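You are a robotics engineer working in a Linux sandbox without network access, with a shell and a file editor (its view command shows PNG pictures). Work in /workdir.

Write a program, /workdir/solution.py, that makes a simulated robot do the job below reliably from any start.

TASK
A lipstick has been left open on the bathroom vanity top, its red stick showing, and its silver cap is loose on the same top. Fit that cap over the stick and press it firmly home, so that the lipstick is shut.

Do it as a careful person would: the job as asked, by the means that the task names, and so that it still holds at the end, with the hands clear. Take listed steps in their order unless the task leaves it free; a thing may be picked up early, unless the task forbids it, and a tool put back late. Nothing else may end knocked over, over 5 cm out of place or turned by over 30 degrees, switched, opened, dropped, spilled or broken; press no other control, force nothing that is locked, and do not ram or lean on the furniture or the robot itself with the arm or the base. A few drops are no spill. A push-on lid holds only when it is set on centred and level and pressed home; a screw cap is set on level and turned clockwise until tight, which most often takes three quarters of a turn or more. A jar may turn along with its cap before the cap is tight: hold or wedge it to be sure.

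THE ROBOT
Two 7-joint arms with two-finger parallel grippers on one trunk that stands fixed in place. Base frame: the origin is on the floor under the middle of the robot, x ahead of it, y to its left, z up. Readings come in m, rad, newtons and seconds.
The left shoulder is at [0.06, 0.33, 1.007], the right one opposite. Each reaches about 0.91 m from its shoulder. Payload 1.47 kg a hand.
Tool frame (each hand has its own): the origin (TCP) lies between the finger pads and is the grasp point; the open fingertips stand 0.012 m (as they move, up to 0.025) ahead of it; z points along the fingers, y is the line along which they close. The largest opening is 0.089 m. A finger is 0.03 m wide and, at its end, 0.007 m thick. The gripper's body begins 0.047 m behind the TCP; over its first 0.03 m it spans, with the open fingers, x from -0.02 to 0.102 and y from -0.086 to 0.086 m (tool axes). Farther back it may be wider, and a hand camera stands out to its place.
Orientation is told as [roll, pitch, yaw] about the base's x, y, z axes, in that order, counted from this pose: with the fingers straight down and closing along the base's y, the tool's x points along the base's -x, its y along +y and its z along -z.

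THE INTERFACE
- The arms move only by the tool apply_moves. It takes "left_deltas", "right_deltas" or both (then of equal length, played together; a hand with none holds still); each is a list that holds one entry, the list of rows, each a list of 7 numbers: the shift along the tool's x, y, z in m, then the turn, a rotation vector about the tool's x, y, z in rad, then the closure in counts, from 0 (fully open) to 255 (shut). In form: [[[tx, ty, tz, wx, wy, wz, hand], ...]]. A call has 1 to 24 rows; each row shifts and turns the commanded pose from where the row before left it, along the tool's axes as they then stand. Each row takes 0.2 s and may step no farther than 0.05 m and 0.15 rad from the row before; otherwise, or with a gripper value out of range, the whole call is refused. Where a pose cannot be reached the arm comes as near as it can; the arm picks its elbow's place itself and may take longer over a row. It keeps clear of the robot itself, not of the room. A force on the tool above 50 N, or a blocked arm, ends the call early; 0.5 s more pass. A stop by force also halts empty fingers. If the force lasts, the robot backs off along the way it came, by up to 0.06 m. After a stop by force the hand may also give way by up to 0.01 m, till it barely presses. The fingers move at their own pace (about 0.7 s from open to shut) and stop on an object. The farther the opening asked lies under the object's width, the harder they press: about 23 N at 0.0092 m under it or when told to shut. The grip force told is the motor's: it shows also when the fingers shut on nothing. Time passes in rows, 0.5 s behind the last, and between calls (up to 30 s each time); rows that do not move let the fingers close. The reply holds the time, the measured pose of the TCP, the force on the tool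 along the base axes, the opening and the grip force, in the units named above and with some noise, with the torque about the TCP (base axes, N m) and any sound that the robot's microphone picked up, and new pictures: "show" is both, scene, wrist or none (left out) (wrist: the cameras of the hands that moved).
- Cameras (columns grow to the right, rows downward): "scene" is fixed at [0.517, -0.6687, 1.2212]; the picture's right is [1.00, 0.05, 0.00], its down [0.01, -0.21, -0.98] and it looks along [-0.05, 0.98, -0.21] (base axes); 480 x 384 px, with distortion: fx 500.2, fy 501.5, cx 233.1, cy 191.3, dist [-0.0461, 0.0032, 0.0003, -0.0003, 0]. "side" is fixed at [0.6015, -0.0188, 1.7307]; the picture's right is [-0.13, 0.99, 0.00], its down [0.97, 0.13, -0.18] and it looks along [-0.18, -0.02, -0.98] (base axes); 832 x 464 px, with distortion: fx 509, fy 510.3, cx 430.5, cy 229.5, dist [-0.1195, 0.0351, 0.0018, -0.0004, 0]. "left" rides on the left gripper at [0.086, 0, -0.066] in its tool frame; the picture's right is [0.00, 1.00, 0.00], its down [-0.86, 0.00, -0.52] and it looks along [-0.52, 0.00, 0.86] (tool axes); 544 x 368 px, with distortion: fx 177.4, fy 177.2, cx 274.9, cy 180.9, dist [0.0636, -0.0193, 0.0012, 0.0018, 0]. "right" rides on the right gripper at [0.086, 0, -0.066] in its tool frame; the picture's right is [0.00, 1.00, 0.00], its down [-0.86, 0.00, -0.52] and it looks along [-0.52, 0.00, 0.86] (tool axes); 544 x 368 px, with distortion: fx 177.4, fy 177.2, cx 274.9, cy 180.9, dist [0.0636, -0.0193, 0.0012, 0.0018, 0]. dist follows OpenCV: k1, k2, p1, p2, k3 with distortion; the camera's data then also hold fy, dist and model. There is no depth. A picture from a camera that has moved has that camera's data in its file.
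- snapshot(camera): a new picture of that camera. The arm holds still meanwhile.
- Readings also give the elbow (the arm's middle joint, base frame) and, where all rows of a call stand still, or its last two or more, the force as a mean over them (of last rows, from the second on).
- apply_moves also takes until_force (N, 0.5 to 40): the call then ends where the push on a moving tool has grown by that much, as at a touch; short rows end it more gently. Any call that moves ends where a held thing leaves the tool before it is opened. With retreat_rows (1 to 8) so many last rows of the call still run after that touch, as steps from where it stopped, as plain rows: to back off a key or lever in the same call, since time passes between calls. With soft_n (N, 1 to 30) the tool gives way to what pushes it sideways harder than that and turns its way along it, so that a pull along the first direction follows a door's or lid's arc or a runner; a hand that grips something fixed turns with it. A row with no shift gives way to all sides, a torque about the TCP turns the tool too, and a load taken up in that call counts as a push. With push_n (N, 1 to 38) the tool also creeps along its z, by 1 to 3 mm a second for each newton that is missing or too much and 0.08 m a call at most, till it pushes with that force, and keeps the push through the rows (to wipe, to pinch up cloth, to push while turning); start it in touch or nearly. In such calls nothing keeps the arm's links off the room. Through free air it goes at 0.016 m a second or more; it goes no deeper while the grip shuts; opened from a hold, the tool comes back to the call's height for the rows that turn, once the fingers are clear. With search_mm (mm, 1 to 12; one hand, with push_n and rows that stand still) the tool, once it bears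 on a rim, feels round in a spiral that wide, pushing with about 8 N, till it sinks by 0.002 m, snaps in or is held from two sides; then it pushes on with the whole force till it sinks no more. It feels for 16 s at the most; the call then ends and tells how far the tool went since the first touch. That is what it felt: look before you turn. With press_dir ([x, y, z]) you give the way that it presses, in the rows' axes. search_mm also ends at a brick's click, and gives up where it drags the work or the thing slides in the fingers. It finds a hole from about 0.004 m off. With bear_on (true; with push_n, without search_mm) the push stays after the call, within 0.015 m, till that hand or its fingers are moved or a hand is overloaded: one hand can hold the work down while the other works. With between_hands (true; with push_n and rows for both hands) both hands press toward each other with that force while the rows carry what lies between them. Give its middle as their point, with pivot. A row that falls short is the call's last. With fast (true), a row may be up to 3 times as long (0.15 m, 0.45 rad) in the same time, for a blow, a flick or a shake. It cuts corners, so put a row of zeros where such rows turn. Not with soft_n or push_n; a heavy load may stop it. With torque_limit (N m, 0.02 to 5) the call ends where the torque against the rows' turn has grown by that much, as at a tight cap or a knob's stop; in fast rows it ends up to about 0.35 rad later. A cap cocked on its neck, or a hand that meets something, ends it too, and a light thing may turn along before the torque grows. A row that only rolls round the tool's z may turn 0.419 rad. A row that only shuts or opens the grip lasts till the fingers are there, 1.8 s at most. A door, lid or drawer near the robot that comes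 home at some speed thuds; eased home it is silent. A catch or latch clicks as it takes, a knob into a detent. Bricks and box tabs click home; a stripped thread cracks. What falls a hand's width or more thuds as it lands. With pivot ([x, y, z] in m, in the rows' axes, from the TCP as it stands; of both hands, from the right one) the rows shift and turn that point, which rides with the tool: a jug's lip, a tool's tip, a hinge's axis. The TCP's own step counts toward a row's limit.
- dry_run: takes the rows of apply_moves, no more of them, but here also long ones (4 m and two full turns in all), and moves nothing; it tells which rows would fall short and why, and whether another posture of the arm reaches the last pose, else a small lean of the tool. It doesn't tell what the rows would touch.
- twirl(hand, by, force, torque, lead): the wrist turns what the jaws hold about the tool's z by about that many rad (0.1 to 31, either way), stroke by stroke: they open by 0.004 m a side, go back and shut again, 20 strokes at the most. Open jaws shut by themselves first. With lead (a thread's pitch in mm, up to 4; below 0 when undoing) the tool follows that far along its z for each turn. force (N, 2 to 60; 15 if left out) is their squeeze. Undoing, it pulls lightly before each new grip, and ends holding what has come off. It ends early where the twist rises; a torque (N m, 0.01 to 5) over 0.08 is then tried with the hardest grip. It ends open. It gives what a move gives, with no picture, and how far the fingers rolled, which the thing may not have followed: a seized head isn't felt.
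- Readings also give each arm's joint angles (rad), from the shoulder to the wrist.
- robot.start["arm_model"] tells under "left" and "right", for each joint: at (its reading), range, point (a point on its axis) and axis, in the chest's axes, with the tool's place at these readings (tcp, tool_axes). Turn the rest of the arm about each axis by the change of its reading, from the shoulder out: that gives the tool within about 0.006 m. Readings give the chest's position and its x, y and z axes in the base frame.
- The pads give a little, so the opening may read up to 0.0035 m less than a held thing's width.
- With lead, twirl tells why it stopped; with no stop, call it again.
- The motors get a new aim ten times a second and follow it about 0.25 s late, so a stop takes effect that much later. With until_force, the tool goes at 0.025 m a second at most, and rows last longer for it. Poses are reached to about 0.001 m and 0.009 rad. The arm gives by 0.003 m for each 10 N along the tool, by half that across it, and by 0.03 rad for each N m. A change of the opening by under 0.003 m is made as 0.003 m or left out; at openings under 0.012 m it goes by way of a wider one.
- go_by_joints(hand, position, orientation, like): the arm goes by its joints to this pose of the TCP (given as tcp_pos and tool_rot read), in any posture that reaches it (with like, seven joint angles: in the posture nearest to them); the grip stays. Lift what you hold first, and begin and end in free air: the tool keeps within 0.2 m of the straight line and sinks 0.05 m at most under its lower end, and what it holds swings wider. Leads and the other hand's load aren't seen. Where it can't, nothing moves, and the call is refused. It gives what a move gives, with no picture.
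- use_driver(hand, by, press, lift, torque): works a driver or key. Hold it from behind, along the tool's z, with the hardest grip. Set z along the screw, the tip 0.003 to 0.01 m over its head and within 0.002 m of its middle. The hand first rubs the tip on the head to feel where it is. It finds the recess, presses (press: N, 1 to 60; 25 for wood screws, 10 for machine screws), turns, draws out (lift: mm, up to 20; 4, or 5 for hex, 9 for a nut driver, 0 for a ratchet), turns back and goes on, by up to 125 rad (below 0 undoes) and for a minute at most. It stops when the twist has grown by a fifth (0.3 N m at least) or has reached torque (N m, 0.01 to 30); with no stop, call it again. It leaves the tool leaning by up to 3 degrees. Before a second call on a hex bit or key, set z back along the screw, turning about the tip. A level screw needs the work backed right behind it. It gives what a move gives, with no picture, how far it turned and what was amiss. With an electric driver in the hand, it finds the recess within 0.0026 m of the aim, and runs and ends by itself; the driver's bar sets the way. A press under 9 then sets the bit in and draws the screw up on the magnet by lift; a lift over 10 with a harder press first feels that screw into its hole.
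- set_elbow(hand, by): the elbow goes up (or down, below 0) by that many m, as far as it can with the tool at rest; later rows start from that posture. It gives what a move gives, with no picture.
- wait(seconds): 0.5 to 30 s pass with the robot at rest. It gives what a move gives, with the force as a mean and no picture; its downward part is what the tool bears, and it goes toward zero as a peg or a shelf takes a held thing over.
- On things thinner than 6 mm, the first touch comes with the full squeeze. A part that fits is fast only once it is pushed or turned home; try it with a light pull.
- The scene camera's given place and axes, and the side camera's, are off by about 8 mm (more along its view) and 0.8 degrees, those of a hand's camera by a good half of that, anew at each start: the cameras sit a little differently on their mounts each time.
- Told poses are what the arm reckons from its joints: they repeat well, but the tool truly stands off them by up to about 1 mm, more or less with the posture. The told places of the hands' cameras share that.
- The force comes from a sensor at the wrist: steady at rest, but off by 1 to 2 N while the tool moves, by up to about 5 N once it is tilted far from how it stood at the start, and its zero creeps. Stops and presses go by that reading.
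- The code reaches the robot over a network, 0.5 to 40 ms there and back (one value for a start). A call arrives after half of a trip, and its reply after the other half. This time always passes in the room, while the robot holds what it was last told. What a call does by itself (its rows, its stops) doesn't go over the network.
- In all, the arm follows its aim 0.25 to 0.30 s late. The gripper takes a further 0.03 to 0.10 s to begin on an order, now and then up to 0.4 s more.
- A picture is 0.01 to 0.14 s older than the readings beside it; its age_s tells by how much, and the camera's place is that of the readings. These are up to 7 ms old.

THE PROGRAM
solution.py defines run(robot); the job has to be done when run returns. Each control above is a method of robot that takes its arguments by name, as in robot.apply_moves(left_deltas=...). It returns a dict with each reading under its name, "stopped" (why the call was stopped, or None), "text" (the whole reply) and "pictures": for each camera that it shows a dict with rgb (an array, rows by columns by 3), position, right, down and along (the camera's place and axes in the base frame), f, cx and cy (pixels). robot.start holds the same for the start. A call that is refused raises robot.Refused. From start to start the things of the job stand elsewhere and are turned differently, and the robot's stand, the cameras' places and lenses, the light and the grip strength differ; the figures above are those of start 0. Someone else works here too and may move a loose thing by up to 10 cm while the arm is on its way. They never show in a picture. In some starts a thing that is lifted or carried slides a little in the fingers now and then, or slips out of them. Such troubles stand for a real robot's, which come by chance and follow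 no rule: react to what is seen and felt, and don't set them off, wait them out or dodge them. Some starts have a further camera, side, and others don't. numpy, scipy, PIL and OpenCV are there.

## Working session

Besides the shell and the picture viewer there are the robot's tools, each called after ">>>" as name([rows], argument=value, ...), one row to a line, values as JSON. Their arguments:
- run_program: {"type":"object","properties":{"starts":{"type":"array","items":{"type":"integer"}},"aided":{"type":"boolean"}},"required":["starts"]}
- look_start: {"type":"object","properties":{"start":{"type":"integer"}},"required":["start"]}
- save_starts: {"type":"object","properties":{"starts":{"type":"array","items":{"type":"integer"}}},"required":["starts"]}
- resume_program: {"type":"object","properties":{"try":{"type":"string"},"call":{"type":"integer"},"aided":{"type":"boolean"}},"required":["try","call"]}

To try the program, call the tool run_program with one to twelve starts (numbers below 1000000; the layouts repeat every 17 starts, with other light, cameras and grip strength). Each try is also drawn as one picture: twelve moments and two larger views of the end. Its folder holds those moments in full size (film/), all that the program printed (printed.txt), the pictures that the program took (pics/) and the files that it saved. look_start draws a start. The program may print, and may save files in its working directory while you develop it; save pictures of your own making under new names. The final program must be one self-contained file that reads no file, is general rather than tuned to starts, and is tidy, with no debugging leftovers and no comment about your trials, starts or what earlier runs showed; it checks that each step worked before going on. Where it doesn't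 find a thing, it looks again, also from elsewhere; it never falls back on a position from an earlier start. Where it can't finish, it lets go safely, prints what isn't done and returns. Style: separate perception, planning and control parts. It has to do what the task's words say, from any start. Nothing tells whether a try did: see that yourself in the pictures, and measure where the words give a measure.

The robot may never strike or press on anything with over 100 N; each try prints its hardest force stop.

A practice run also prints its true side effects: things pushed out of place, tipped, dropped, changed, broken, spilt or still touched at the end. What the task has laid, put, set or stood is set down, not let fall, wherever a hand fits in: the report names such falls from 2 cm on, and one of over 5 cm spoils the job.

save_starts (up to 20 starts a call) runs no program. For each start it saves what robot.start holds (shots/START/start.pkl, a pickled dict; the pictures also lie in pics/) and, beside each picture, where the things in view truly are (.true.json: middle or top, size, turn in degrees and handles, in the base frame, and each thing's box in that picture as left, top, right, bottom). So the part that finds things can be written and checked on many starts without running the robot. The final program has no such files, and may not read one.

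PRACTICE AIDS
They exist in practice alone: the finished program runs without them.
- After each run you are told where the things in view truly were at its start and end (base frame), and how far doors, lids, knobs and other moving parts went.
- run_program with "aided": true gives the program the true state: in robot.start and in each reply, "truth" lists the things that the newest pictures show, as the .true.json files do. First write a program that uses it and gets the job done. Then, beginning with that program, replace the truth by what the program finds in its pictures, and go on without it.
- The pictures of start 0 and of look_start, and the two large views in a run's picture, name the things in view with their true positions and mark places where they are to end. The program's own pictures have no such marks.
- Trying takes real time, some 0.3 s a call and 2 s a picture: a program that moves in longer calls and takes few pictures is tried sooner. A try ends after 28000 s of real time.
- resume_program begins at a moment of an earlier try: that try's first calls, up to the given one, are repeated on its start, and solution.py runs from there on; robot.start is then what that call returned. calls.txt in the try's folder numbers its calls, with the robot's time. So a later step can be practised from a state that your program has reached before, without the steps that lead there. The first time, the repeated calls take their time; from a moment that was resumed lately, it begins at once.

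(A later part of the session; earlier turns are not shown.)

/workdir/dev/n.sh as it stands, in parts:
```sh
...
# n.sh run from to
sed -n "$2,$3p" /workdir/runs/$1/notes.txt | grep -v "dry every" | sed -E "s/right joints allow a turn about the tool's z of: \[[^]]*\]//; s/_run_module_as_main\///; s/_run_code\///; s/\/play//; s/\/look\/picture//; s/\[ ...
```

>>> run_program(starts=[0,1,2,4,5,8,9,105], aided=true)

```text
start 0: the program ran to its end; ended at 436 s after 221 calls; force stops 0; side effects: none; picture: runs/018_start0/film.png
truly, at the start (base frame, m): lipstick middle [0.668, 0.058, 0.893], turned -74.0 degrees; vanity light switch middle [0.706, 0.233, 1.196], turned to -0.0 degrees (shut 0.0, open 44.0); lipstick cap middle [0.58, -0.09, 0.883], turned -90.0 degrees; exhaust fan switch middle [0.754, 0.233, 1.196], turned to -0.0 degrees (shut 0.0, open 44.0)
truly, at the end (base frame, m): lipstick middle [0.667, 0.058, 0.893], turned -75.0 degrees; lipstick cap middle [0.667, 0.058, 0.91], turned 39.0 degrees; left tip-out tray middle [0.473, -0.273, 0.717], turned to -0.0 degrees (shut 0.0, open 40.0); vanity light switch middle [0.706, 0.233, 1.196], turned to -0.0 degrees (shut 0.0, open 44.0)
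truly, parts that move: vanity light switch turns from 0 (shut) to 44 (open) degrees: -0 at the start, -0 to -0 on the way, -0 at the end; exhaust fan switch turns from 0 (shut) to 44 (open) degrees: -0 at the start, -0 to -0 on the way, -0 at the end; left tip-out tray turns from 0 (shut) to 40 (open) degrees: -0 at the start, -0 to -0 on the way, -0 at the end; left vanity drawer slides from 0 (shut) to 328 (open) mm: 0 at the start, 0 to 0 on the way, 0 at the end; basin stopper slides from 0 (shut) to 15 (open) mm: 0 at the start, 0 to 0 on the way, 0 at the end; faucet lever turns from 0 (shut) to 25 (open) degrees: -0 at the start, -0 to -0 on the way, -0 at the end
case flip 0 0
Setback: the arm did not get where it was sent.
Setback: a move was stopped (stopped in row 22 (right hand): the held thing left the tool; the commanded pose is now the measured one).
Done: the cap is on the lipstick and pressed home.
pics 45 t 436.2 real 820

start 1: the program ran to its end; ended at 457 s after 251 calls; force stops 0; side effects: none; picture: runs/018_start1/film.png
truly, at the start (base frame, m): lipstick middle [0.643, 0.064, 0.893], turned -170.0 degrees; lipstick cap middle [0.58, -0.04, 0.883], turned -90.0 degrees; vanity light switch middle [0.706, 0.283, 1.196], turned to -0.0 degrees (shut 0.0, open 44.0); left tip-out tray middle [0.473, -0.223, 0.717], turned to -0.0 degrees (shut 0.0, open 40.0); exhaust fan switch middle [0.754, 0.283, 1.196], turned to -0.0 degrees (shut 0.0, open 44.0)
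truly, at the end (base frame, m): lipstick middle [0.618, -0.112, 0.893], turned -15.0 degrees; lipstick cap middle [0.618, -0.112, 0.91], turned -56.0 degrees; left tip-out tray middle [0.473, -0.223, 0.717], turned to -0.0 degrees (shut 0.0, open 40.0); vanity light switch middle [0.706, 0.283, 1.196], turned to -0.0 degrees (shut 0.0, open 44.0)
truly, parts that move: vanity light switch turns from 0 (shut) to 44 (open) degrees: -0 at the start, -0 to -0 on the way, -0 at the end; left tip-out tray turns from 0 (shut) to 40 (open) degrees: -0 at the start, -0 to -0 on the way, -0 at the end; exhaust fan switch turns from 0 (shut) to 44 (open) degrees: -0 at the start, -0 to -0 on the way, -0 at the end; hand soap bottle pump slides from 0 (shut) to 8 (open) mm: -0 at the start, -0 to -0 on the way, -0 at the end; left vanity drawer slides from 0 (shut) to 328 (open) mm: 0 at the start, 0 to 0 on the way, 0 at the end; basin stopper slides from 0 (shut) to 15 (open) mm: 0 at the start, 0 to 0 on the way, 0 at the end; faucet lever turns from 0 (shut) to 25 (open) degrees: -0 at the start, -0 to -0 on the way, -0 at the end
case tip -1.2 0
{'ick': ([0.671, 0.025, 0.87], 90), 'cap': ([0.58, -0.04, 0.883], 0)}
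Setback: staged.
Done: the cap is on the lipstick and pressed home.
pics 55 t 457.5 real 865

start 2: the program ran to its end; ended at 290 s after 165 calls; force stops 0; side effects: none; picture: runs/018_start2/film.png
truly, at the start (base frame, m): lipstick middle [0.735, -0.018, 0.893], turned -86.0 degrees; lipstick cap middle [0.58, -0.04, 0.883], turned -90.0 degrees; vanity light switch middle [0.706, 0.283, 1.196], turned to -0.0 degrees (shut 0.0, open 44.0); left tip-out tray middle [0.473, -0.223, 0.717], turned to -0.0 degrees (shut 0.0, open 40.0); exhaust fan switch middle [0.754, 0.283, 1.196], turned to -0.0 degrees (shut 0.0, open 44.0)
truly, at the end (base frame, m): lipstick middle [0.618, -0.111, 0.893], turned 91.0 degrees; lipstick cap middle [0.618, -0.111, 0.91], turned -79.0 degrees; left tip-out tray middle [0.473, -0.223, 0.717], turned to -0.0 degrees (shut 0.0, open 40.0); vanity light switch middle [0.706, 0.283, 1.196], turned to -0.0 degrees (shut 0.0, open 44.0)
truly, parts that move: vanity light switch turns from 0 (shut) to 44 (open) degrees: -0 at the start, -0 to -0 on the way, -0 at the end; left tip-out tray turns from 0 (shut) to 40 (open) degrees: -0 at the start, -0 to -0 on the way, -0 at the end; exhaust fan switch turns from 0 (shut) to 44 (open) degrees: -0 at the start, -0 to -0 on the way, -0 at the end; hand soap bottle pump slides from 0 (shut) to 8 (open) mm: -0 at the start, -0 to -0 on the way, -0 at the end; left vanity drawer slides from 0 (shut) to 328 (open) mm: 0 at the start, 0 to 0 on the way, 0 at the end; basin stopper slides from 0 (shut) to 15 (open) mm: 0 at the start, 0 to 0 on the way, 0 at the end; faucet lever turns from 0 (shut) to 25 (open) degrees: -0 at the start, -0 to -0 on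 the way, -0 at the end; faucet temperature collar turns from -45 (shut) to 45 (open) degrees: 0 at the start, 0 to 0 on the way, 0 at the end
case tip -2.0 0
{'ick': ([0.717, -0.079, 0.87], 90), 'cap': ([0.58, -0.04, 0.883], 0)}
Setback: staged.
Done: the cap is on the lipstick and pressed home.
pics 35 t 289.9 real 577

start 4: the program ran to its end; ended at 699 s after 336 calls; force stops 0; side effects: none; picture: runs/018_start4/film.png
truly, at the start (base frame, m): lipstick middle [0.572, 0.002, 0.893], turned 14.0 degrees; vanity light switch middle [0.706, 0.233, 1.196], turned to -0.0 degrees (shut 0.0, open 44.0); lipstick cap middle [0.58, -0.09, 0.883], turned -90.0 degrees
truly, at the end (base frame, m): lipstick middle [0.572, 0.002, 0.893], turned 15.0 degrees; lipstick cap middle [0.572, 0.002, 0.91], turned -47.0 degrees; left tip-out tray middle [0.473, -0.273, 0.717], turned to -0.0 degrees (shut 0.0, open 40.0); vanity light switch middle [0.706, 0.233, 1.196], turned to -0.0 degrees (shut 0.0, open 44.0)
truly, parts that move: vanity light switch turns from 0 (shut) to 44 (open) degrees: -0 at the start, -0 to -0 on the way, -0 at the end; left tip-out tray turns from 0 (shut) to 40 (open) degrees: -0 at the start, -0 to -0 on the way, -0 at the end; left vanity drawer slides from 0 (shut) to 328 (open) mm: 0 at the start, 0 to 0 on the way, 0 at the end; hand soap bottle pump slides from 0 (shut) to 8 (open) mm: -0 at the start, -0 to -0 on the way, -0 at the end; basin stopper slides from 0 (shut) to 15 (open) mm: 0 at the start, 0 to 0 on the way, 0 at the end
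case flip 0.07 0.0
{'ick': ([0.572, 0.002, 0.893], 0), 'cap': ([0.649, -0.093, 0.884], 180)}
Setback: staged.
Done: the cap is on the lipstick and pressed home.
pics 70 t 699.0 real 1294

start 5: the program ran to its end; ended at 263 s after 155 calls; force stops 0; side effects: none; picture: runs/018_start5/film.png
truly, at the start (base frame, m): lipstick middle [0.613, 0.077, 0.893], turned 136.0 degrees; vanity light switch middle [0.706, 0.283, 1.196], turned to -0.0 degrees (shut 0.0, open 44.0); lipstick cap middle [0.58, -0.04, 0.883], turned -90.0 degrees; exhaust fan switch middle [0.754, 0.283, 1.196], turned to -0.0 degrees (shut 0.0, open 44.0)
truly, at the end (base frame, m): lipstick middle [0.612, 0.077, 0.893], turned 135.0 degrees; lipstick cap middle [0.612, 0.077, 0.91], turned -84.0 degrees; left tip-out tray middle [0.473, -0.223, 0.717], turned to -0.0 degrees (shut 0.0, open 40.0); vanity light switch middle [0.706, 0.283, 1.196], turned to -0.0 degrees (shut 0.0, open 44.0)
truly, parts that move: vanity light switch turns from 0 (shut) to 44 (open) degrees: -0 at the start, -0 to -0 on the way, -0 at the end; exhaust fan switch turns from 0 (shut) to 44 (open) degrees: -0 at the start, -0 to -0 on the way, -0 at the end; left tip-out tray turns from 0 (shut) to 40 (open) degrees: -0 at the start, -0 to -0 on the way, -0 at the end; left vanity drawer slides from 0 (shut) to 328 (open) mm: 0 at the start, 0 to 0 on the way, 0 at the end; basin stopper slides from 0 (shut) to 15 (open) mm: 0 at the start, 0 to 0 on the way, 0 at the end
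case flip 0.09 0.04
Setback: the arm did not get where it was sent.
Done: the cap is on the lipstick and pressed home.
pics 29 t 262.5 real 520

start 8: the program ran to its end; ended at 273 s after 156 calls; force stops 0; side effects: none; picture: runs/018_start8/film.png
truly, at the start (base frame, m): lipstick middle [0.671, 0.048, 0.893], turned 61.0 degrees; lipstick cap middle [0.53, 0.01, 0.883], turned -90.0 degrees; vanity light switch middle [0.656, 0.333, 1.196], turned to -0.0 degrees (shut 0.0, open 44.0); exhaust fan switch middle [0.704, 0.333, 1.196], turned to -0.0 degrees (shut 0.0, open 44.0); left tip-out tray middle [0.423, -0.173, 0.717], turned to -0.0 degrees (shut 0.0, open 40.0)
truly, at the end (base frame, m): lipstick middle [0.67, 0.047, 0.893], turned 61.0 degrees; lipstick cap middle [0.67, 0.047, 0.91], turned -95.0 degrees; left tip-out tray middle [0.423, -0.173, 0.717], turned to -0.0 degrees (shut 0.0, open 40.0); vanity light switch middle [0.656, 0.333, 1.196], turned to -0.0 degrees (shut 0.0, open 44.0); exhaust fan switch middle [0.704, 0.333, 1.196], turned to -0.0 degrees (shut 0.0, open 44.0)
truly, parts that move: vanity light switch turns from 0 (shut) to 44 (open) degrees: -0 at the start, -0 to -0 on the way, -0 at the end; exhaust fan switch turns from 0 (shut) to 44 (open) degrees: -0 at the start, -0 to -0 on the way, -0 at the end; left tip-out tray turns from 0 (shut) to 40 (open) degrees: -0 at the start, -0 to -0 on the way, -0 at the end; left vanity drawer slides from 0 (shut) to 328 (open) mm: 0 at the start, 0 to 0 on the way, 0 at the end; basin stopper slides from 0 (shut) to 15 (open) mm: 0 at the start, 0 to 0 on the way, 0 at the end
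case place 0.045 0.5
Setback: the arm did not get where it was sent.
Done: the cap is on the lipstick and pressed home.
pics 29 t 272.9 real 545

start 9: the program ran to its end; ended at 781 s after 384 calls; force stops 0; side effects: none; picture: runs/018_start9/film.png
truly, at the start (base frame, m): lipstick middle [0.698, 0.043, 0.893], turned -65.0 degrees; lipstick cap middle [0.58, -0.04, 0.883], turned -90.0 degrees; vanity light switch middle [0.706, 0.283, 1.196], turned to -0.0 degrees (shut 0.0, open 44.0); exhaust fan switch middle [0.754, 0.283, 1.196], turned to -0.0 degrees (shut 0.0, open 44.0); left tip-out tray middle [0.473, -0.222, 0.717], turned to -0.0 degrees (shut 0.0, open 40.0)
truly, at the end (base frame, m): lipstick middle [0.697, 0.043, 0.893], turned -65.0 degrees; lipstick cap middle [0.697, 0.043, 0.91], turned -71.0 degrees; left tip-out tray middle [0.473, -0.222, 0.717], turned to -0.0 degrees (shut 0.0, open 40.0); vanity light switch middle [0.706, 0.283, 1.196], turned to -0.0 degrees (shut 0.0, open 44.0)
truly, parts that move: vanity light switch turns from 0 (shut) to 44 (open) degrees: -0 at the start, -0 to -0 on the way, -0 at the end; exhaust fan switch turns from 0 (shut) to 44 (open) degrees: -0 at the start, -0 to -0 on the way, -0 at the end; left tip-out tray turns from 0 (shut) to 40 (open) degrees: -0 at the start, -0 to -0 on the way, -0 at the end; hand soap bottle pump slides from 0 (shut) to 8 (open) mm: -0 at the start, -0 to -0 on the way, -0 at the end; left vanity drawer slides from 0 (shut) to 328 (open) mm: 0 at the start, 0 to 0 on the way, 0 at the end; basin stopper slides from 0 (shut) to 15 (open) mm: 0 at the start, 0 to 0 on the way, 0 at the end
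case place 0.045 2.2
Setback: the hand has no way to what has fallen over.
Setback: a move was stopped (stopped in row 3 (right hand): the held thing left the tool; the commanded pose is now the measured one).
Setback: a move was stopped (stopped in row 5 (right hand): the held thing left the tool; the commanded pose is now the measured one).
Setback: a move was stopped (stopped in row 17 (right hand): the held thing left the tool; the commanded pose is now the measured one).
Done: the cap is on the lipstick and pressed home.
pics 83 t 780.7 real 1393

start 105: the program ran to its end; ended at 475 s after 254 calls; force stops 0; side effects: none; picture: runs/018_start105/film.png
truly, at the start (base frame, m): lipstick middle [0.734, 0.032, 0.893], turned 173.0 degrees; vanity light switch middle [0.706, 0.233, 1.196], turned to -0.0 degrees (shut 0.0, open 44.0); lipstick cap middle [0.58, -0.09, 0.883], turned -90.0 degrees; exhaust fan switch middle [0.754, 0.233, 1.196], turned to -0.0 degrees (shut 0.0, open 44.0)
truly, at the end (base frame, m): lipstick middle [0.613, -0.165, 0.893], turned -130.0 degrees; lipstick cap middle [0.613, -0.165, 0.91], turned -84.0 degrees; left tip-out tray middle [0.473, -0.273, 0.717], turned to -0.0 degrees (shut 0.0, open 40.0); vanity light switch middle [0.706, 0.233, 1.196], turned to -0.0 degrees (shut 0.0, open 44.0)
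truly, parts that move: vanity light switch turns from 0 (shut) to 44 (open) degrees: -0 at the start, -0 to -0 on the way, -0 at the end; exhaust fan switch turns from 0 (shut) to 44 (open) degrees: -0 at the start, -0 to -0 on the way, -0 at the end; left tip-out tray turns from 0 (shut) to 40 (open) degrees: -0 at the start, -0 to -0 on the way, -0 at the end; hand soap bottle pump slides from 0 (shut) to 8 (open) mm: -0 at the start, -0 to -0 on the way, -0 at the end; left vanity drawer slides from 0 (shut) to 328 (open) mm: 0 at the start, 0 to 0 on the way, 0 at the end; basin stopper slides from 0 (shut) to 15 (open) mm: 0 at the start, 0 to 0 on the way, 0 at the end; faucet lever turns from 0 (shut) to 25 (open) degrees: -0 at the start, -0 to -0 on the way, -0 at the end
case tip 0.5 0
{'ick': ([0.78, 0.049, 0.87], 90), 'cap': ([0.58, -0.09, 0.883], 0)}
Setback: staged.
Done: the cap is on the lipstick and pressed home.
pics 56 t 475.0 real 889
```

```bash
cd /workdir/dev; for r in 018_start0 018_start5 018_start8; do f=../runs/$r/notes.txt; L=$(grep -n "PRINT Setback: the arm did not" $f | head -1 | cut -d: -f1); echo == $r; sed -n "$((L-9)),$((L+3))p" $f | sed -E "s/right joints allow a turn about the tool's z of://; s/F \[[^]]*\]//; s/_real\///" | cut -c1-260; done; echo; grep "take/grip\|release/grip\|PRINT" ../runs/018_start4/notes.txt | sed -E 's/F \[[^]]*\]//; s/_real\///' | cut -c1-150
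```

```text
== 018_start0
    84.7 pick_up/transfer/travel/move [ 578.5 -107.3  974.9] [-0.003, -0.487, 1.569] el [ 0.17 -0.3   1.28]  op 0.0465 0.0
    85.8 pick_up/transfer/travel/move [ 578.1 -107.7  974.5] [-0.007, -0.522, 1.492] el [ 0.16 -0.3   1.28]  op 0.0465 0.0
    88.0 pick_up/transfer/move [ 578.8 -107.5  941.6] [0.002, -0.529, 1.478] el [ 0.17 -0.3   1.28]  op 0.0465 0.2
    91.0 pick_up/transfer/take/lower [ 578.2 -106.9  891.7] [0.002, -0.52, 1.478] el [ 0.19 -0.29  1.27]  op 0.0465 0.0
    92.5 pick_up/transfer/take/grip [ 578.3 -106.9  891.8] [0.002, -0.52, 1.478] el [ 0.19 -0.29  1.27]  op 0.0206 22.1
    96.7 set_down/travel/rise/move [ 578.6 -107.5  974.4] [0.002, -0.52, 1.478] el [ 0.16 -0.3   1.29]  op 0.0206 22.9
   102.0 transfer/set_down/travel/move [572.8 -96.1 974.5] [-0.001, 0.782, -3.074] el [ 0.11 -0.31  1.3 ]  op 0.0206 22.6
   104.0 transfer/set_down/travel/move [571.6 -93.3 974.6] [-0.004, 1.052, -2.726] el [ 0.12 -0.3   1.3 ]  op 0.0206 22.9
   105.5 pick_up/transfer/set_down/move [571.1 -92.1 949. ] [-0.004, 1.052, -2.726] el [ 0.13 -0.3   1.3 ]  op 0.0206 23.1 right hand out of reach, approached as far as the arm can: row 2 (row 2: joint 5, 7 at its end (1 is at the sh
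PRINT Setback: the arm did not get where it was sent.
   107.5 set_down/travel/rise/move [570.9 -92.  974. ] [0.012, 1.049, -2.712] el [ 0.12 -0.3   1.3 ]  op 0.0206 22.3
   112.2 let_go/set_down/travel/move [ 577.  -103.1  974.3] [0.007, -0.107, 2.033] el [ 0.19 -0.27  1.27]  op 0.0 19.0 stopped in row 22 (right hand): the held thing left the tool; the commanded pose is now the measured one
PRINT Setback: a move was stopped (stopped in row 22 (right hand): the held thing left the tool; the commanded pose is now the measured one).
== 018_start5
    78.0 pick_up/transfer/travel/move [579.9 -56.9 974.1] [0.002, -0.485, 1.637] el [ 0.18 -0.26  1.27]  op 0.0464 0.0
    79.1 pick_up/transfer/travel/move [579.8 -57.9 973.9] [0.002, -0.523, 1.557] el [ 0.17 -0.27  1.27]  op 0.0464 0.1
    81.3 pick_up/transfer/move [578.9 -57.1 941.5] [-0.005, -0.527, 1.562] el [ 0.18 -0.26  1.27]  op 0.0464 0.1
    84.5 pick_up/transfer/take/lower [578.9 -57.6 891.4] [0.0, -0.525, 1.555] el [ 0.2  -0.25  1.26]  op 0.0464 0.1
    85.8 pick_up/transfer/take/grip [578.9 -57.6 891.5] [0.0, -0.525, 1.555] el [ 0.2  -0.25  1.26]  op 0.0204 28.5
    90.1 set_down/travel/rise/move [579.2 -58.  973.5] [0.0, -0.525, 1.555] el [ 0.17 -0.27  1.27]  op 0.0204 28.3
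    95.4 transfer/set_down/travel/move [572.5 -45.9 973.5] [-0.004, 0.775, -2.997] el [ 0.12 -0.29  1.3 ]  op 0.0204 27.6
    98.2 transfer/set_down/travel/move [571.7 -43.8 973.6] [0.002, 1.04, -2.646] el [ 0.13 -0.29  1.29]  op 0.0204 27.7
   100.4 pick_up/transfer/set_down/move [571.  -42.4 957.1] [0.002, 1.04, -2.646] el [ 0.14 -0.29  1.29]  op 0.0204 27.8 right hand out of reach, approached as far as the arm can: row 2 (row 2: joint 5, 7 at its end (1 is at the sh
PRINT Setback: the arm did not get where it was sent.
   102.0 set_down/travel/rise/move [570.4 -42.1 973.8] [0.002, 1.04, -2.646] el [ 0.13 -0.29  1.29]  op 0.0204 27.8
   107.4 let_go/set_down/travel/move [577.7 -55.3 973.4] [-0.001, -0.26, 1.915] el [ 0.2  -0.26  1.26]  op 0.0204 28.0
   109.3 let_go/set_down/travel/move [579.6 -58.7 973.3] [-0.01, -0.527, 1.565] el [ 0.18 -0.28  1.28]  op 0.0204 28.2
== 018_start8
    82.1 pick_up/transfer/travel/move [532.4  -6.7 973.5] [0.002, -0.482, 1.758] el [ 0.17 -0.28  1.28]  op 0.0464 0.0
    83.3 pick_up/transfer/travel/move [532.   -7.2 974. ] [0.004, -0.52, 1.677] el [ 0.16 -0.28  1.28]  op 0.0464 0.2
    85.6 pick_up/transfer/move [532.5  -6.4 941.6] [-0.007, -0.524, 1.672] el [ 0.17 -0.28  1.28]  op 0.0464 0.0
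    88.8 pick_up/transfer/take/lower [531.6  -7.2 892.2] [0.0, -0.522, 1.674] el [ 0.19 -0.27  1.27]  op 0.0464 0.1
    90.1 pick_up/transfer/take/grip [531.6  -7.2 892.3] [0.0, -0.522, 1.674] el [ 0.19 -0.27  1.27]  op 0.0209 28.1
    94.4 set_down/travel/rise/move [531.8  -7.5 974.2] [0.0, -0.522, 1.674] el [ 0.16 -0.28  1.28]  op 0.0209 27.5
    99.9 transfer/set_down/travel/move [524.    2.7 974. ] [0.0, 0.773, -2.873] el [ 0.11 -0.3   1.3 ]  op 0.0209 28.0
   102.1 transfer/set_down/travel/move [521.4   6.6 973.8] [-0.003, 1.047, -2.529] el [ 0.12 -0.29  1.3 ]  op 0.0209 28.2
   103.5 pick_up/transfer/set_down/move [521.5   6.9 957.4] [-0.003, 1.047, -2.529] el [ 0.13 -0.29  1.29]  op 0.0209 27.8 right hand out of reach, approached as far as the arm can: row 2 (row 2: joint 5, 7 at its end (1 is at the sh
PRINT Setback: the arm did not get where it was sent.
   105.2 set_down/travel/rise/move [521.2   7.  974.3] [-0.003, 1.047, -2.529] el [ 0.12 -0.29  1.3 ]  op 0.0209 28.0
   110.5 let_go/set_down/travel/move [530.4  -4.9 973.3] [0.002, -0.257, 2.032] el [ 0.19 -0.26  1.27]  op 0.0209 28.2
   112.5 let_go/set_down/travel/move [532.   -7.7 973.9] [0.0, -0.524, 1.672] el [ 0.16 -0.28  1.28]  op 0.0209 27.8

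    85.9 pick_up/transfer/take/grip [ 577.9 -108.6  891.5] [-0.003, -0.52, 1.483] el [ 0.17 -0.2   1.25]  op 0.0207 27.7
   107.0 transfer/set_down/release/grip [571.4 -95.6 888.7] [-0.005, 1.05, -2.716] el [ 0.16 -0.16  1.23]  op 0.0408 0.0
   162.9 pick_up/transfer/take/grip [564.6 -90.8 885.5] [-0.002, 0.002, 0.421] el [ 0.29 -0.41  1.18]  op 0.0207 28.0
   184.0 transfer/set_down/release/grip [ 605.6 -123.6  885.8] [0.001, 0.004, -2.78] el [ 0.26 -0.36  1.22]  op 0.0408 0.1
   241.3 pick_up/transfer/take/grip [ 584.2 -134.4  886.8] [0.005, 1.045, -2.789] el [ 0.07 -0.11  1.21]  op 0.0207 27.9
   262.4 transfer/set_down/release/grip [ 646.7 -108.5  896. ] [0.0, -0.525, 1.438] el [ 0.22 -0.14  1.18]  op 0.0408 0.1
PRINT Setback: staged.
   360.2 transfer/take/grip [ 644.7 -111.   891.5] [0.002, -0.52, 1.429] el [ 0.22 -0.15  1.18]  op 0.0207 28.3
   381.6 transfer/set_down/release/grip [571.7 -94.7 889.1] [-0.003, 1.047, -2.71] el [ 0.19 -0.23  1.26]  op 0.0408 0.1
   452.0 transfer/take/grip [565.3 -97.2 885.8] [0.004, 0.002, 0.491] el [ 0.23 -0.32  1.25]  op 0.0204 28.3
   473.1 transfer/set_down/release/grip [ 606.5 -124.1  886. ] [0.002, -0.004, -2.78] el [ 0.23 -0.28  1.25]  op 0.0405 0.1
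   544.6 transfer/take/grip [ 584.3 -134.9  887.1] [0.002, 1.049, -2.719] el [ 0.19 -0.19  1.24]  op 0.0213 27.9
   565.6 transfer/set_down/release/grip [ 577.2 -108.7  895.6] [0.007, -0.527, 1.47] el [ 0.17 -0.18  1.24]  op 0.0408 0.0
   621.8 pick_up/pick_up/take/grip [577.7 -93.6 898.9] [0.005, 0.525, -2.717] el [ 0.11 -0.2   1.27]  op 0.0207 28.5
   678.7 put_on/release/grip [570.9   0.8 927.1] [0.004, 0.52, -2.578] el [ 0.1  -0.18  1.26]  op 0.0408 0.1
PRINT Done: the cap is on the lipstick and pressed home.
```

```bash
cd /workdir/dev; wc -l src/*; cat src/p0_head.py src/p3_plan.py
```

```text
  104 src/p0_head.py
  232 src/p1_view.py
  209 src/p2_find.py
  212 src/p3_plan.py
  138 src/p4_ctrl.py
  384 src/p5_job.py
 1279 total
"""Shut an open lipstick: fit its cap over the stick and press it home.

The right hand does the work, leaning outward for reach with its camera on top.
The file has four parts: perception, planning, control and the job itself.
Lengths are in metres, angles in radians, and places in the robot's base frame.
"""
from dataclasses import dataclass, replace
from functools import cached_property
from itertools import permutations, product

import cv2
import numpy as np
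from scipy.optimize import least_squares
from scipy.spatial.transform import Rotation

UP = np.array([0.0, 0.0, 1.0])

# The two things. Heights count from the lipstick's foot, or from the cap's mouth.
RADIUS = 0.0105
CAP_LENGTH = 0.047
LIPSTICK_LENGTH = 0.066
STICK_MIDDLE = 0.054
SLEEVE_TOP = 0.0457
SHOULDER = 0.026


class Setback(Exception):
    """A step did not work out; the job looks again and takes it from there."""


@dataclass(frozen=True)
class Thing:
    """A round thing: the middle of its foot (of a cap, its mouth), its axis and its length."""
    foot: np.ndarray
    axis: np.ndarray
    length: float

    def at(self, height):
        return self.foot + height * self.axis

    @property
    def middle(self):
        return self.at(self.length / 2)

    @property
    def top(self):
        return self.at(self.length)

    @property
    def stands(self):
        return self.axis[2] > 0.7

    @property
    def lies(self):
        return abs(self.axis[2]) <= 0.7

    @property
    def reversed(self):
        return Thing(self.top, -self.axis, self.length)


@dataclass(frozen=True)
class Pose:
    """The hand's grasp point, and its axes as the columns of a matrix."""
    position: np.ndarray
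    axes: np.ndarray

    def shifted(self, shift):
        return Pose(self.position + shift, self.axes)

    def to_tool(self, thing):
        return Thing((thing.foot - self.position) @ self.axes, thing.axis @ self.axes, thing.length)

    def to_base(self, thing):
        return Thing(self.position + thing.foot @ self.axes.T, thing.axis @ self.axes.T, thing.length)


def unit(vector):
    return vector / np.maximum(np.linalg.norm(vector, axis=-1, keepdims=True), 1e-12)


def heading(azimuth):
    """The level unit vector (or vectors) of an azimuth."""
    return np.stack([np.cos(azimuth), np.sin(azimuth), np.zeros_like(azimuth)], axis=-1)


def azimuth_of(vector):
    return float(np.arctan2(vector[1], vector[0]))


def level(vector):
    return vector * (1.0 - UP)


def apart(first, second):
    """The distance of two places, seen from above."""
    return float(np.linalg.norm(level(first - second)))


def first_of(results):
    """The first result that is not None; or None."""
    return next((result for result in results if result is not None), None)


# ======================================================================================
# Planning
# ======================================================================================

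RIGHT_SHOULDER = np.array([0.06, -0.33, 1.007])
WRIST_TO_TOOL = (0.247, 0.076)  # along the fingers, and across them
MOST_STRETCH = 0.632            # from shoulder to wrist; the straight arm spans 0.649
LEFT_REST = np.array([0.27, 0.27, 1.20])
CRUISE = 0.115        # over the top: there the hand and a held cap pass over the lipstick
GRIP_HEIGHT = 0.040   # on the standing cap
LYING_GRIP = 0.0235   # from the foot of a lying thing: the cap's middle, or the lipstick's wide base
OPEN = 0.046
OPEN_ASKEW = 0.060
OPEN_LENGTHWISE = 0.072
LEANS = np.radians([30, 36, 42, 50])
TURNS = np.radians([0, -20, 20, -40, 40, -60, 60])

# Points of the fingers in the tool frame: where they take a lying thing, and their lowest edge.
LOW_GRIP = np.array([-0.0105, 0.0, 0.0165])
FINGERTIP_EDGE = np.array([-0.015, 0.0, 0.024])
CAMERA = np.array([0.086, 0.0, -0.066])


def bearing(point):
    """The azimuth of a point, seen from the right shoulder."""
    return azimuth_of(point - RIGHT_SHOULDER)


def wrapped(angle):
    return (angle + np.pi) % (2 * np.pi) - np.pi


def keeps_elbow_bent(pose):
    """Whether a pose leaves the elbow bent: an arm that passes through straight cannot come back."""
    offset = pose.position - RIGHT_SHOULDER
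    along = offset @ pose.axes[:, 2]
    across = np.linalg.norm(offset - along * pose.axes[:, 2])
    return np.linalg.norm(np.subtract((along, across), WRIST_TO_TOOL)) < MOST_STRETCH


def leaning(point, azimuth, lean, anchor=np.zeros(3)):
    """The pose with the tool's anchor at a point, the fingers leaning toward the camera's azimuth."""
    axes = Rotation.from_euler("yz", [-lean, azimuth]).as_matrix() @ np.diag([1.0, -1.0, -1.0])
    return Pose(point - axes @ anchor, axes)


def upright(held, foot, azimuth):
    """The pose in which a held thing stands upright on that foot."""
    return leaning(foot, azimuth, np.arctan2(held.axis[0], -held.axis[2]), held.foot)


def survey_poses():
    """Poses from which the camera overlooks the top, the middle of the robot's reach first."""
    places = [(0.43, -0.15, 1.10, 35), (0.46, 0.00, 1.10, 35), (0.56, -0.10, 1.10, 35),
              (0.42, -0.03, 1.12, 15), (0.44, -0.18, 1.12, 15), (0.60, 0.02, 1.10, 35)]
    return [leaning(np.array(place), 0.3, np.radians(lean)) for *place, lean in places]


def look_pose(foot, turn=0.0, lean=30, back=0.04, aside=0.0, height=CRUISE):
    """A pose that has a place on the top in view; the hand leans further if it must, for reach."""
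    azimuth = bearing(foot) + turn
    offset = height * UP - back * heading(azimuth) + aside * heading(azimuth + np.pi / 2)
    poses = [leaning(foot + offset, azimuth, np.radians(degrees)) for degrees in range(lean, 56, 5)]
    return next(filter(keeps_elbow_bent, poses), poses[-1])


def calibration_poses(foot):
    """Looks at one place that differ enough in turn, lean and distance to tell the camera's mount."""
    foot = foot + 0.01 * UP
    return [look_pose(foot, back=0.10, height=0.19), look_pose(foot, back=0.12),
            look_pose(foot, lean=50, back=0.08), look_pose(foot, turn=-0.6, aside=-0.03),
            look_pose(foot, lean=10, back=0.05), look_pose(foot, turn=0.7, lean=32), look_pose(foot)]


def close_look_poses(foot):
    """Looks from close by; in those from right above, the cap's polished top mirrors the dark hand."""
    return [look_pose(foot), look_pose(foot, back=0.0, aside=0.01), look_pose(foot, back=0.0, aside=-0.01)]


def end_look_poses(thing):
    """Poses that put the camera above and beyond the foot end of a lying thing."""
    eye = thing.at(-0.11)
    offset = thing.foot - eye
    for turn in (0.0, -0.5, 0.5):
        azimuth = bearing(eye) + turn
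        lean = np.radians(35) + np.arctan2(min(offset @ heading(azimuth), 0), 0.2)
        yield leaning(level(eye) + (thing.foot[2] + 0.21) * UP, azimuth, lean, CAMERA)


def path(start, goal, stride, swing_step=0.13):
    """Poses along the straight line; the hand swings round the way that its wrist allows."""
    def azimuth(pose):
        middle = bearing(pose.position) + 0.2
        return middle + wrapped(azimuth_of(np.cross(UP, pose.axes[:, 1])) - middle)

    swing = azimuth(goal) - azimuth(start)
    rest = Rotation.from_matrix(goal.axes @ start.axes.T)
    rest = (Rotation.from_rotvec(-swing * UP) * rest).as_rotvec()
    way = goal.position - start.position
    count = max(np.linalg.norm(way) / stride, (abs(swing) + np.linalg.norm(rest)) / swing_step)
    shares = np.linspace(0, 1, int(count) + 2)[1:]
    turns = (Rotation.from_rotvec(t * swing * UP) * Rotation.from_rotvec(t * rest) for t in shares)
    return [Pose(start.position + t * way, turn.as_matrix() @ start.axes) for t, turn in zip(shares, turns)]


def clearance(pose, opening, thing):
    """The gap between the hand and a thing."""
    inner, outer = RADIUS, opening / 2
    boxes = np.array([[(-0.015, inner, -0.020), (0.015, outer + 0.014, 0.025)],
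                      [(-0.020, 0.0, -0.047), (0.020, outer + 0.040, -0.020)],
                      [(-0.020, 0.0, -0.077), (0.105, 0.086, -0.047)],
                      [(-0.070, 0.0, -0.250), (0.105, 0.086, -0.077)]])
    points = pose.to_tool(thing).at(np.linspace(0, thing.length, 12)[:, None, None])
    points[..., 1] = np.abs(points[..., 1])
    outside = np.maximum(np.maximum(boxes[:, 0] - points, points - boxes[:, 1]), 0)
    return float(np.linalg.norm(outside, axis=-1).min()) - RADIUS


def leans_back(pose):
    """Whether the hand's body is on the robot's side of the fingers, where the room is free."""
    slant = level(pose.axes[:, 2])
    return slant @ heading(bearing(pose.position)) >= 0.4 * np.linalg.norm(slant) - 0.01


def roomy(poses, opening, obstacle, least):
    """The poses that keep clear of an obstacle: those with ample room first, in their order."""
    poses = [pose for pose in poses if leans_back(pose) and keeps_elbow_bent(pose)]
    gaps = [(min(clearance(pose, opening, obstacle), 0.012), pose) for pose in poses]
    return [pose for gap, pose in sorted(gaps, key=lambda each: -each[0]) if gap >= least]


def standing_grasps(cap, least_lean):
    grip = cap.at(GRIP_HEIGHT)
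    return [leaning(grip, bearing(grip) + turn, lean) for lean in LEANS[LEANS >= least_lean] for turn in TURNS]


def raising_grasp(thing):
    """A flat grasp on a lying thing, from which a quarter turn of the hand stands it on its foot."""
    return leaning(thing.at(LYING_GRIP), azimuth_of(-thing.axis), np.radians(60), LOW_GRIP)


def shifting_grasps(thing, azimuth):
    """Steep grasps on a lying thing, with the camera toward an azimuth or away from it."""
    azimuths = sorted((azimuth, azimuth + np.pi), key=lambda each: abs(wrapped(each - bearing(thing.middle))))
    return [leaning(thing.at(LYING_GRIP), azimuth, lean, LOW_GRIP)
            for lean in np.radians([0, 20, 35, 50]) for azimuth in azimuths]


def standing_places(held, spots):
    """Poses that stand a held thing on one of the spots."""
    turns = [*TURNS, *np.radians([-120, -135, -150, 120, 135, 150])]
    return [upright(held, spot, bearing(spot) + turn) for spot in spots for turn in turns]


def lying_places(grasp, thing, spots, obstacle):
    """Poses that lay a thing on one of the spots; first those that leave room for a raising grasp."""
    held, poses = grasp.to_tool(thing), []
    for spot, miss in product(spots, np.radians([0, -25, 25, -50, 50, -90, 90, -135, 135, 180])):
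        turn = Rotation.from_rotvec((bearing(spot) + miss - azimuth_of(-thing.axis)) * UP).as_matrix()
        position = spot + RADIUS * UP + turn @ (grasp.position - thing.middle)
        poses.append(Pose(position, turn @ grasp.axes))
    return sorted(poses, key=lambda pose: not roomy([raising_grasp(pose.to_base(held))], OPEN, obstacle, 0.012))


def free_spots(home, obstacle):
    """Places near a known place on the top that lie well away from an obstacle."""
    turns = np.radians([-90, -45, -135, 90, 45, 0])
    spots = [home, *(home + far * heading(bearing(home) + turn) for far in (0.04, 0.08) for turn in turns)]
    return [spot for spot in spots if apart(spot, obstacle.middle) > 0.075]


@dataclass(frozen=True)
class Transfer:
    """A grasp, the opening for it, the width of what it takes, and poses in which to leave that."""
    grasp: Pose
    opening: float
    width: float
    places: list


def raising_transfers(thing, home, obstacle, firm_ends):
    """Ways to stand a lying thing up near a known place; then ways to lay it better for that.

    Fingers that come askew turn the thing as they shut. Only one with firm ends is taken by them.
    """
    spots = free_spots(home, obstacle)
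    for grasp in roomy([raising_grasp(thing)], OPEN, obstacle, 0.005):
        places = standing_places(grasp.to_tool(thing), spots)
        yield Transfer(grasp, OPEN, 2 * RADIUS, roomy(places, OPEN, obstacle, 0.01))
    grips = [(0, 0, OPEN, 2 * RADIUS), *[(0, 90, OPEN_LENGTHWISE, thing.length)] * firm_ends,
             *((skew, 0, OPEN_ASKEW, 2 * RADIUS) for skew in (20, -20, 35, -35))]
    for least, (skew, turn, opening, width) in product((0.0, -0.008), grips):
        azimuth = azimuth_of(thing.axis) + np.radians(skew)
        turned = Thing(thing.at(LYING_GRIP) - LYING_GRIP * heading(azimuth), heading(azimuth), thing.length)
        for grasp in roomy(shifting_grasps(turned, azimuth + np.radians(turn)), opening, obstacle, least):
            places = lying_places(grasp, turned, spots, obstacle)
            yield Transfer(grasp, opening, width, roomy(places, opening, obstacle, 0.01))


def laying_transfers(thing, home, obstacle):
    """Ways to lay a standing thing down, which reverse a raising; then ways to bring it nearer for that."""
    spots = free_spots(home, obstacle)
    axes = [-heading(bearing(spot)) for spot in spots]
    laid = [Thing(spot + RADIUS * UP - LYING_GRIP * axis, axis, thing.length) for spot, axis in zip(spots, axes)]
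    places = [raising_grasp(each) for each in laid]
    for grasp in roomy(standing_places(places[0].to_tool(laid[0]), [thing.foot]), OPEN, obstacle, 0.0):
        yield Transfer(grasp, OPEN, 2 * RADIUS, roomy(places, OPEN, obstacle, 0.01))
    for grasp in roomy(standing_grasps(thing, 0.0), OPEN, obstacle, -0.006):
        places = standing_places(grasp.to_tool(thing), spots)
        yield Transfer(grasp, OPEN, 2 * RADIUS, roomy(places, OPEN, obstacle, 0.01))
```

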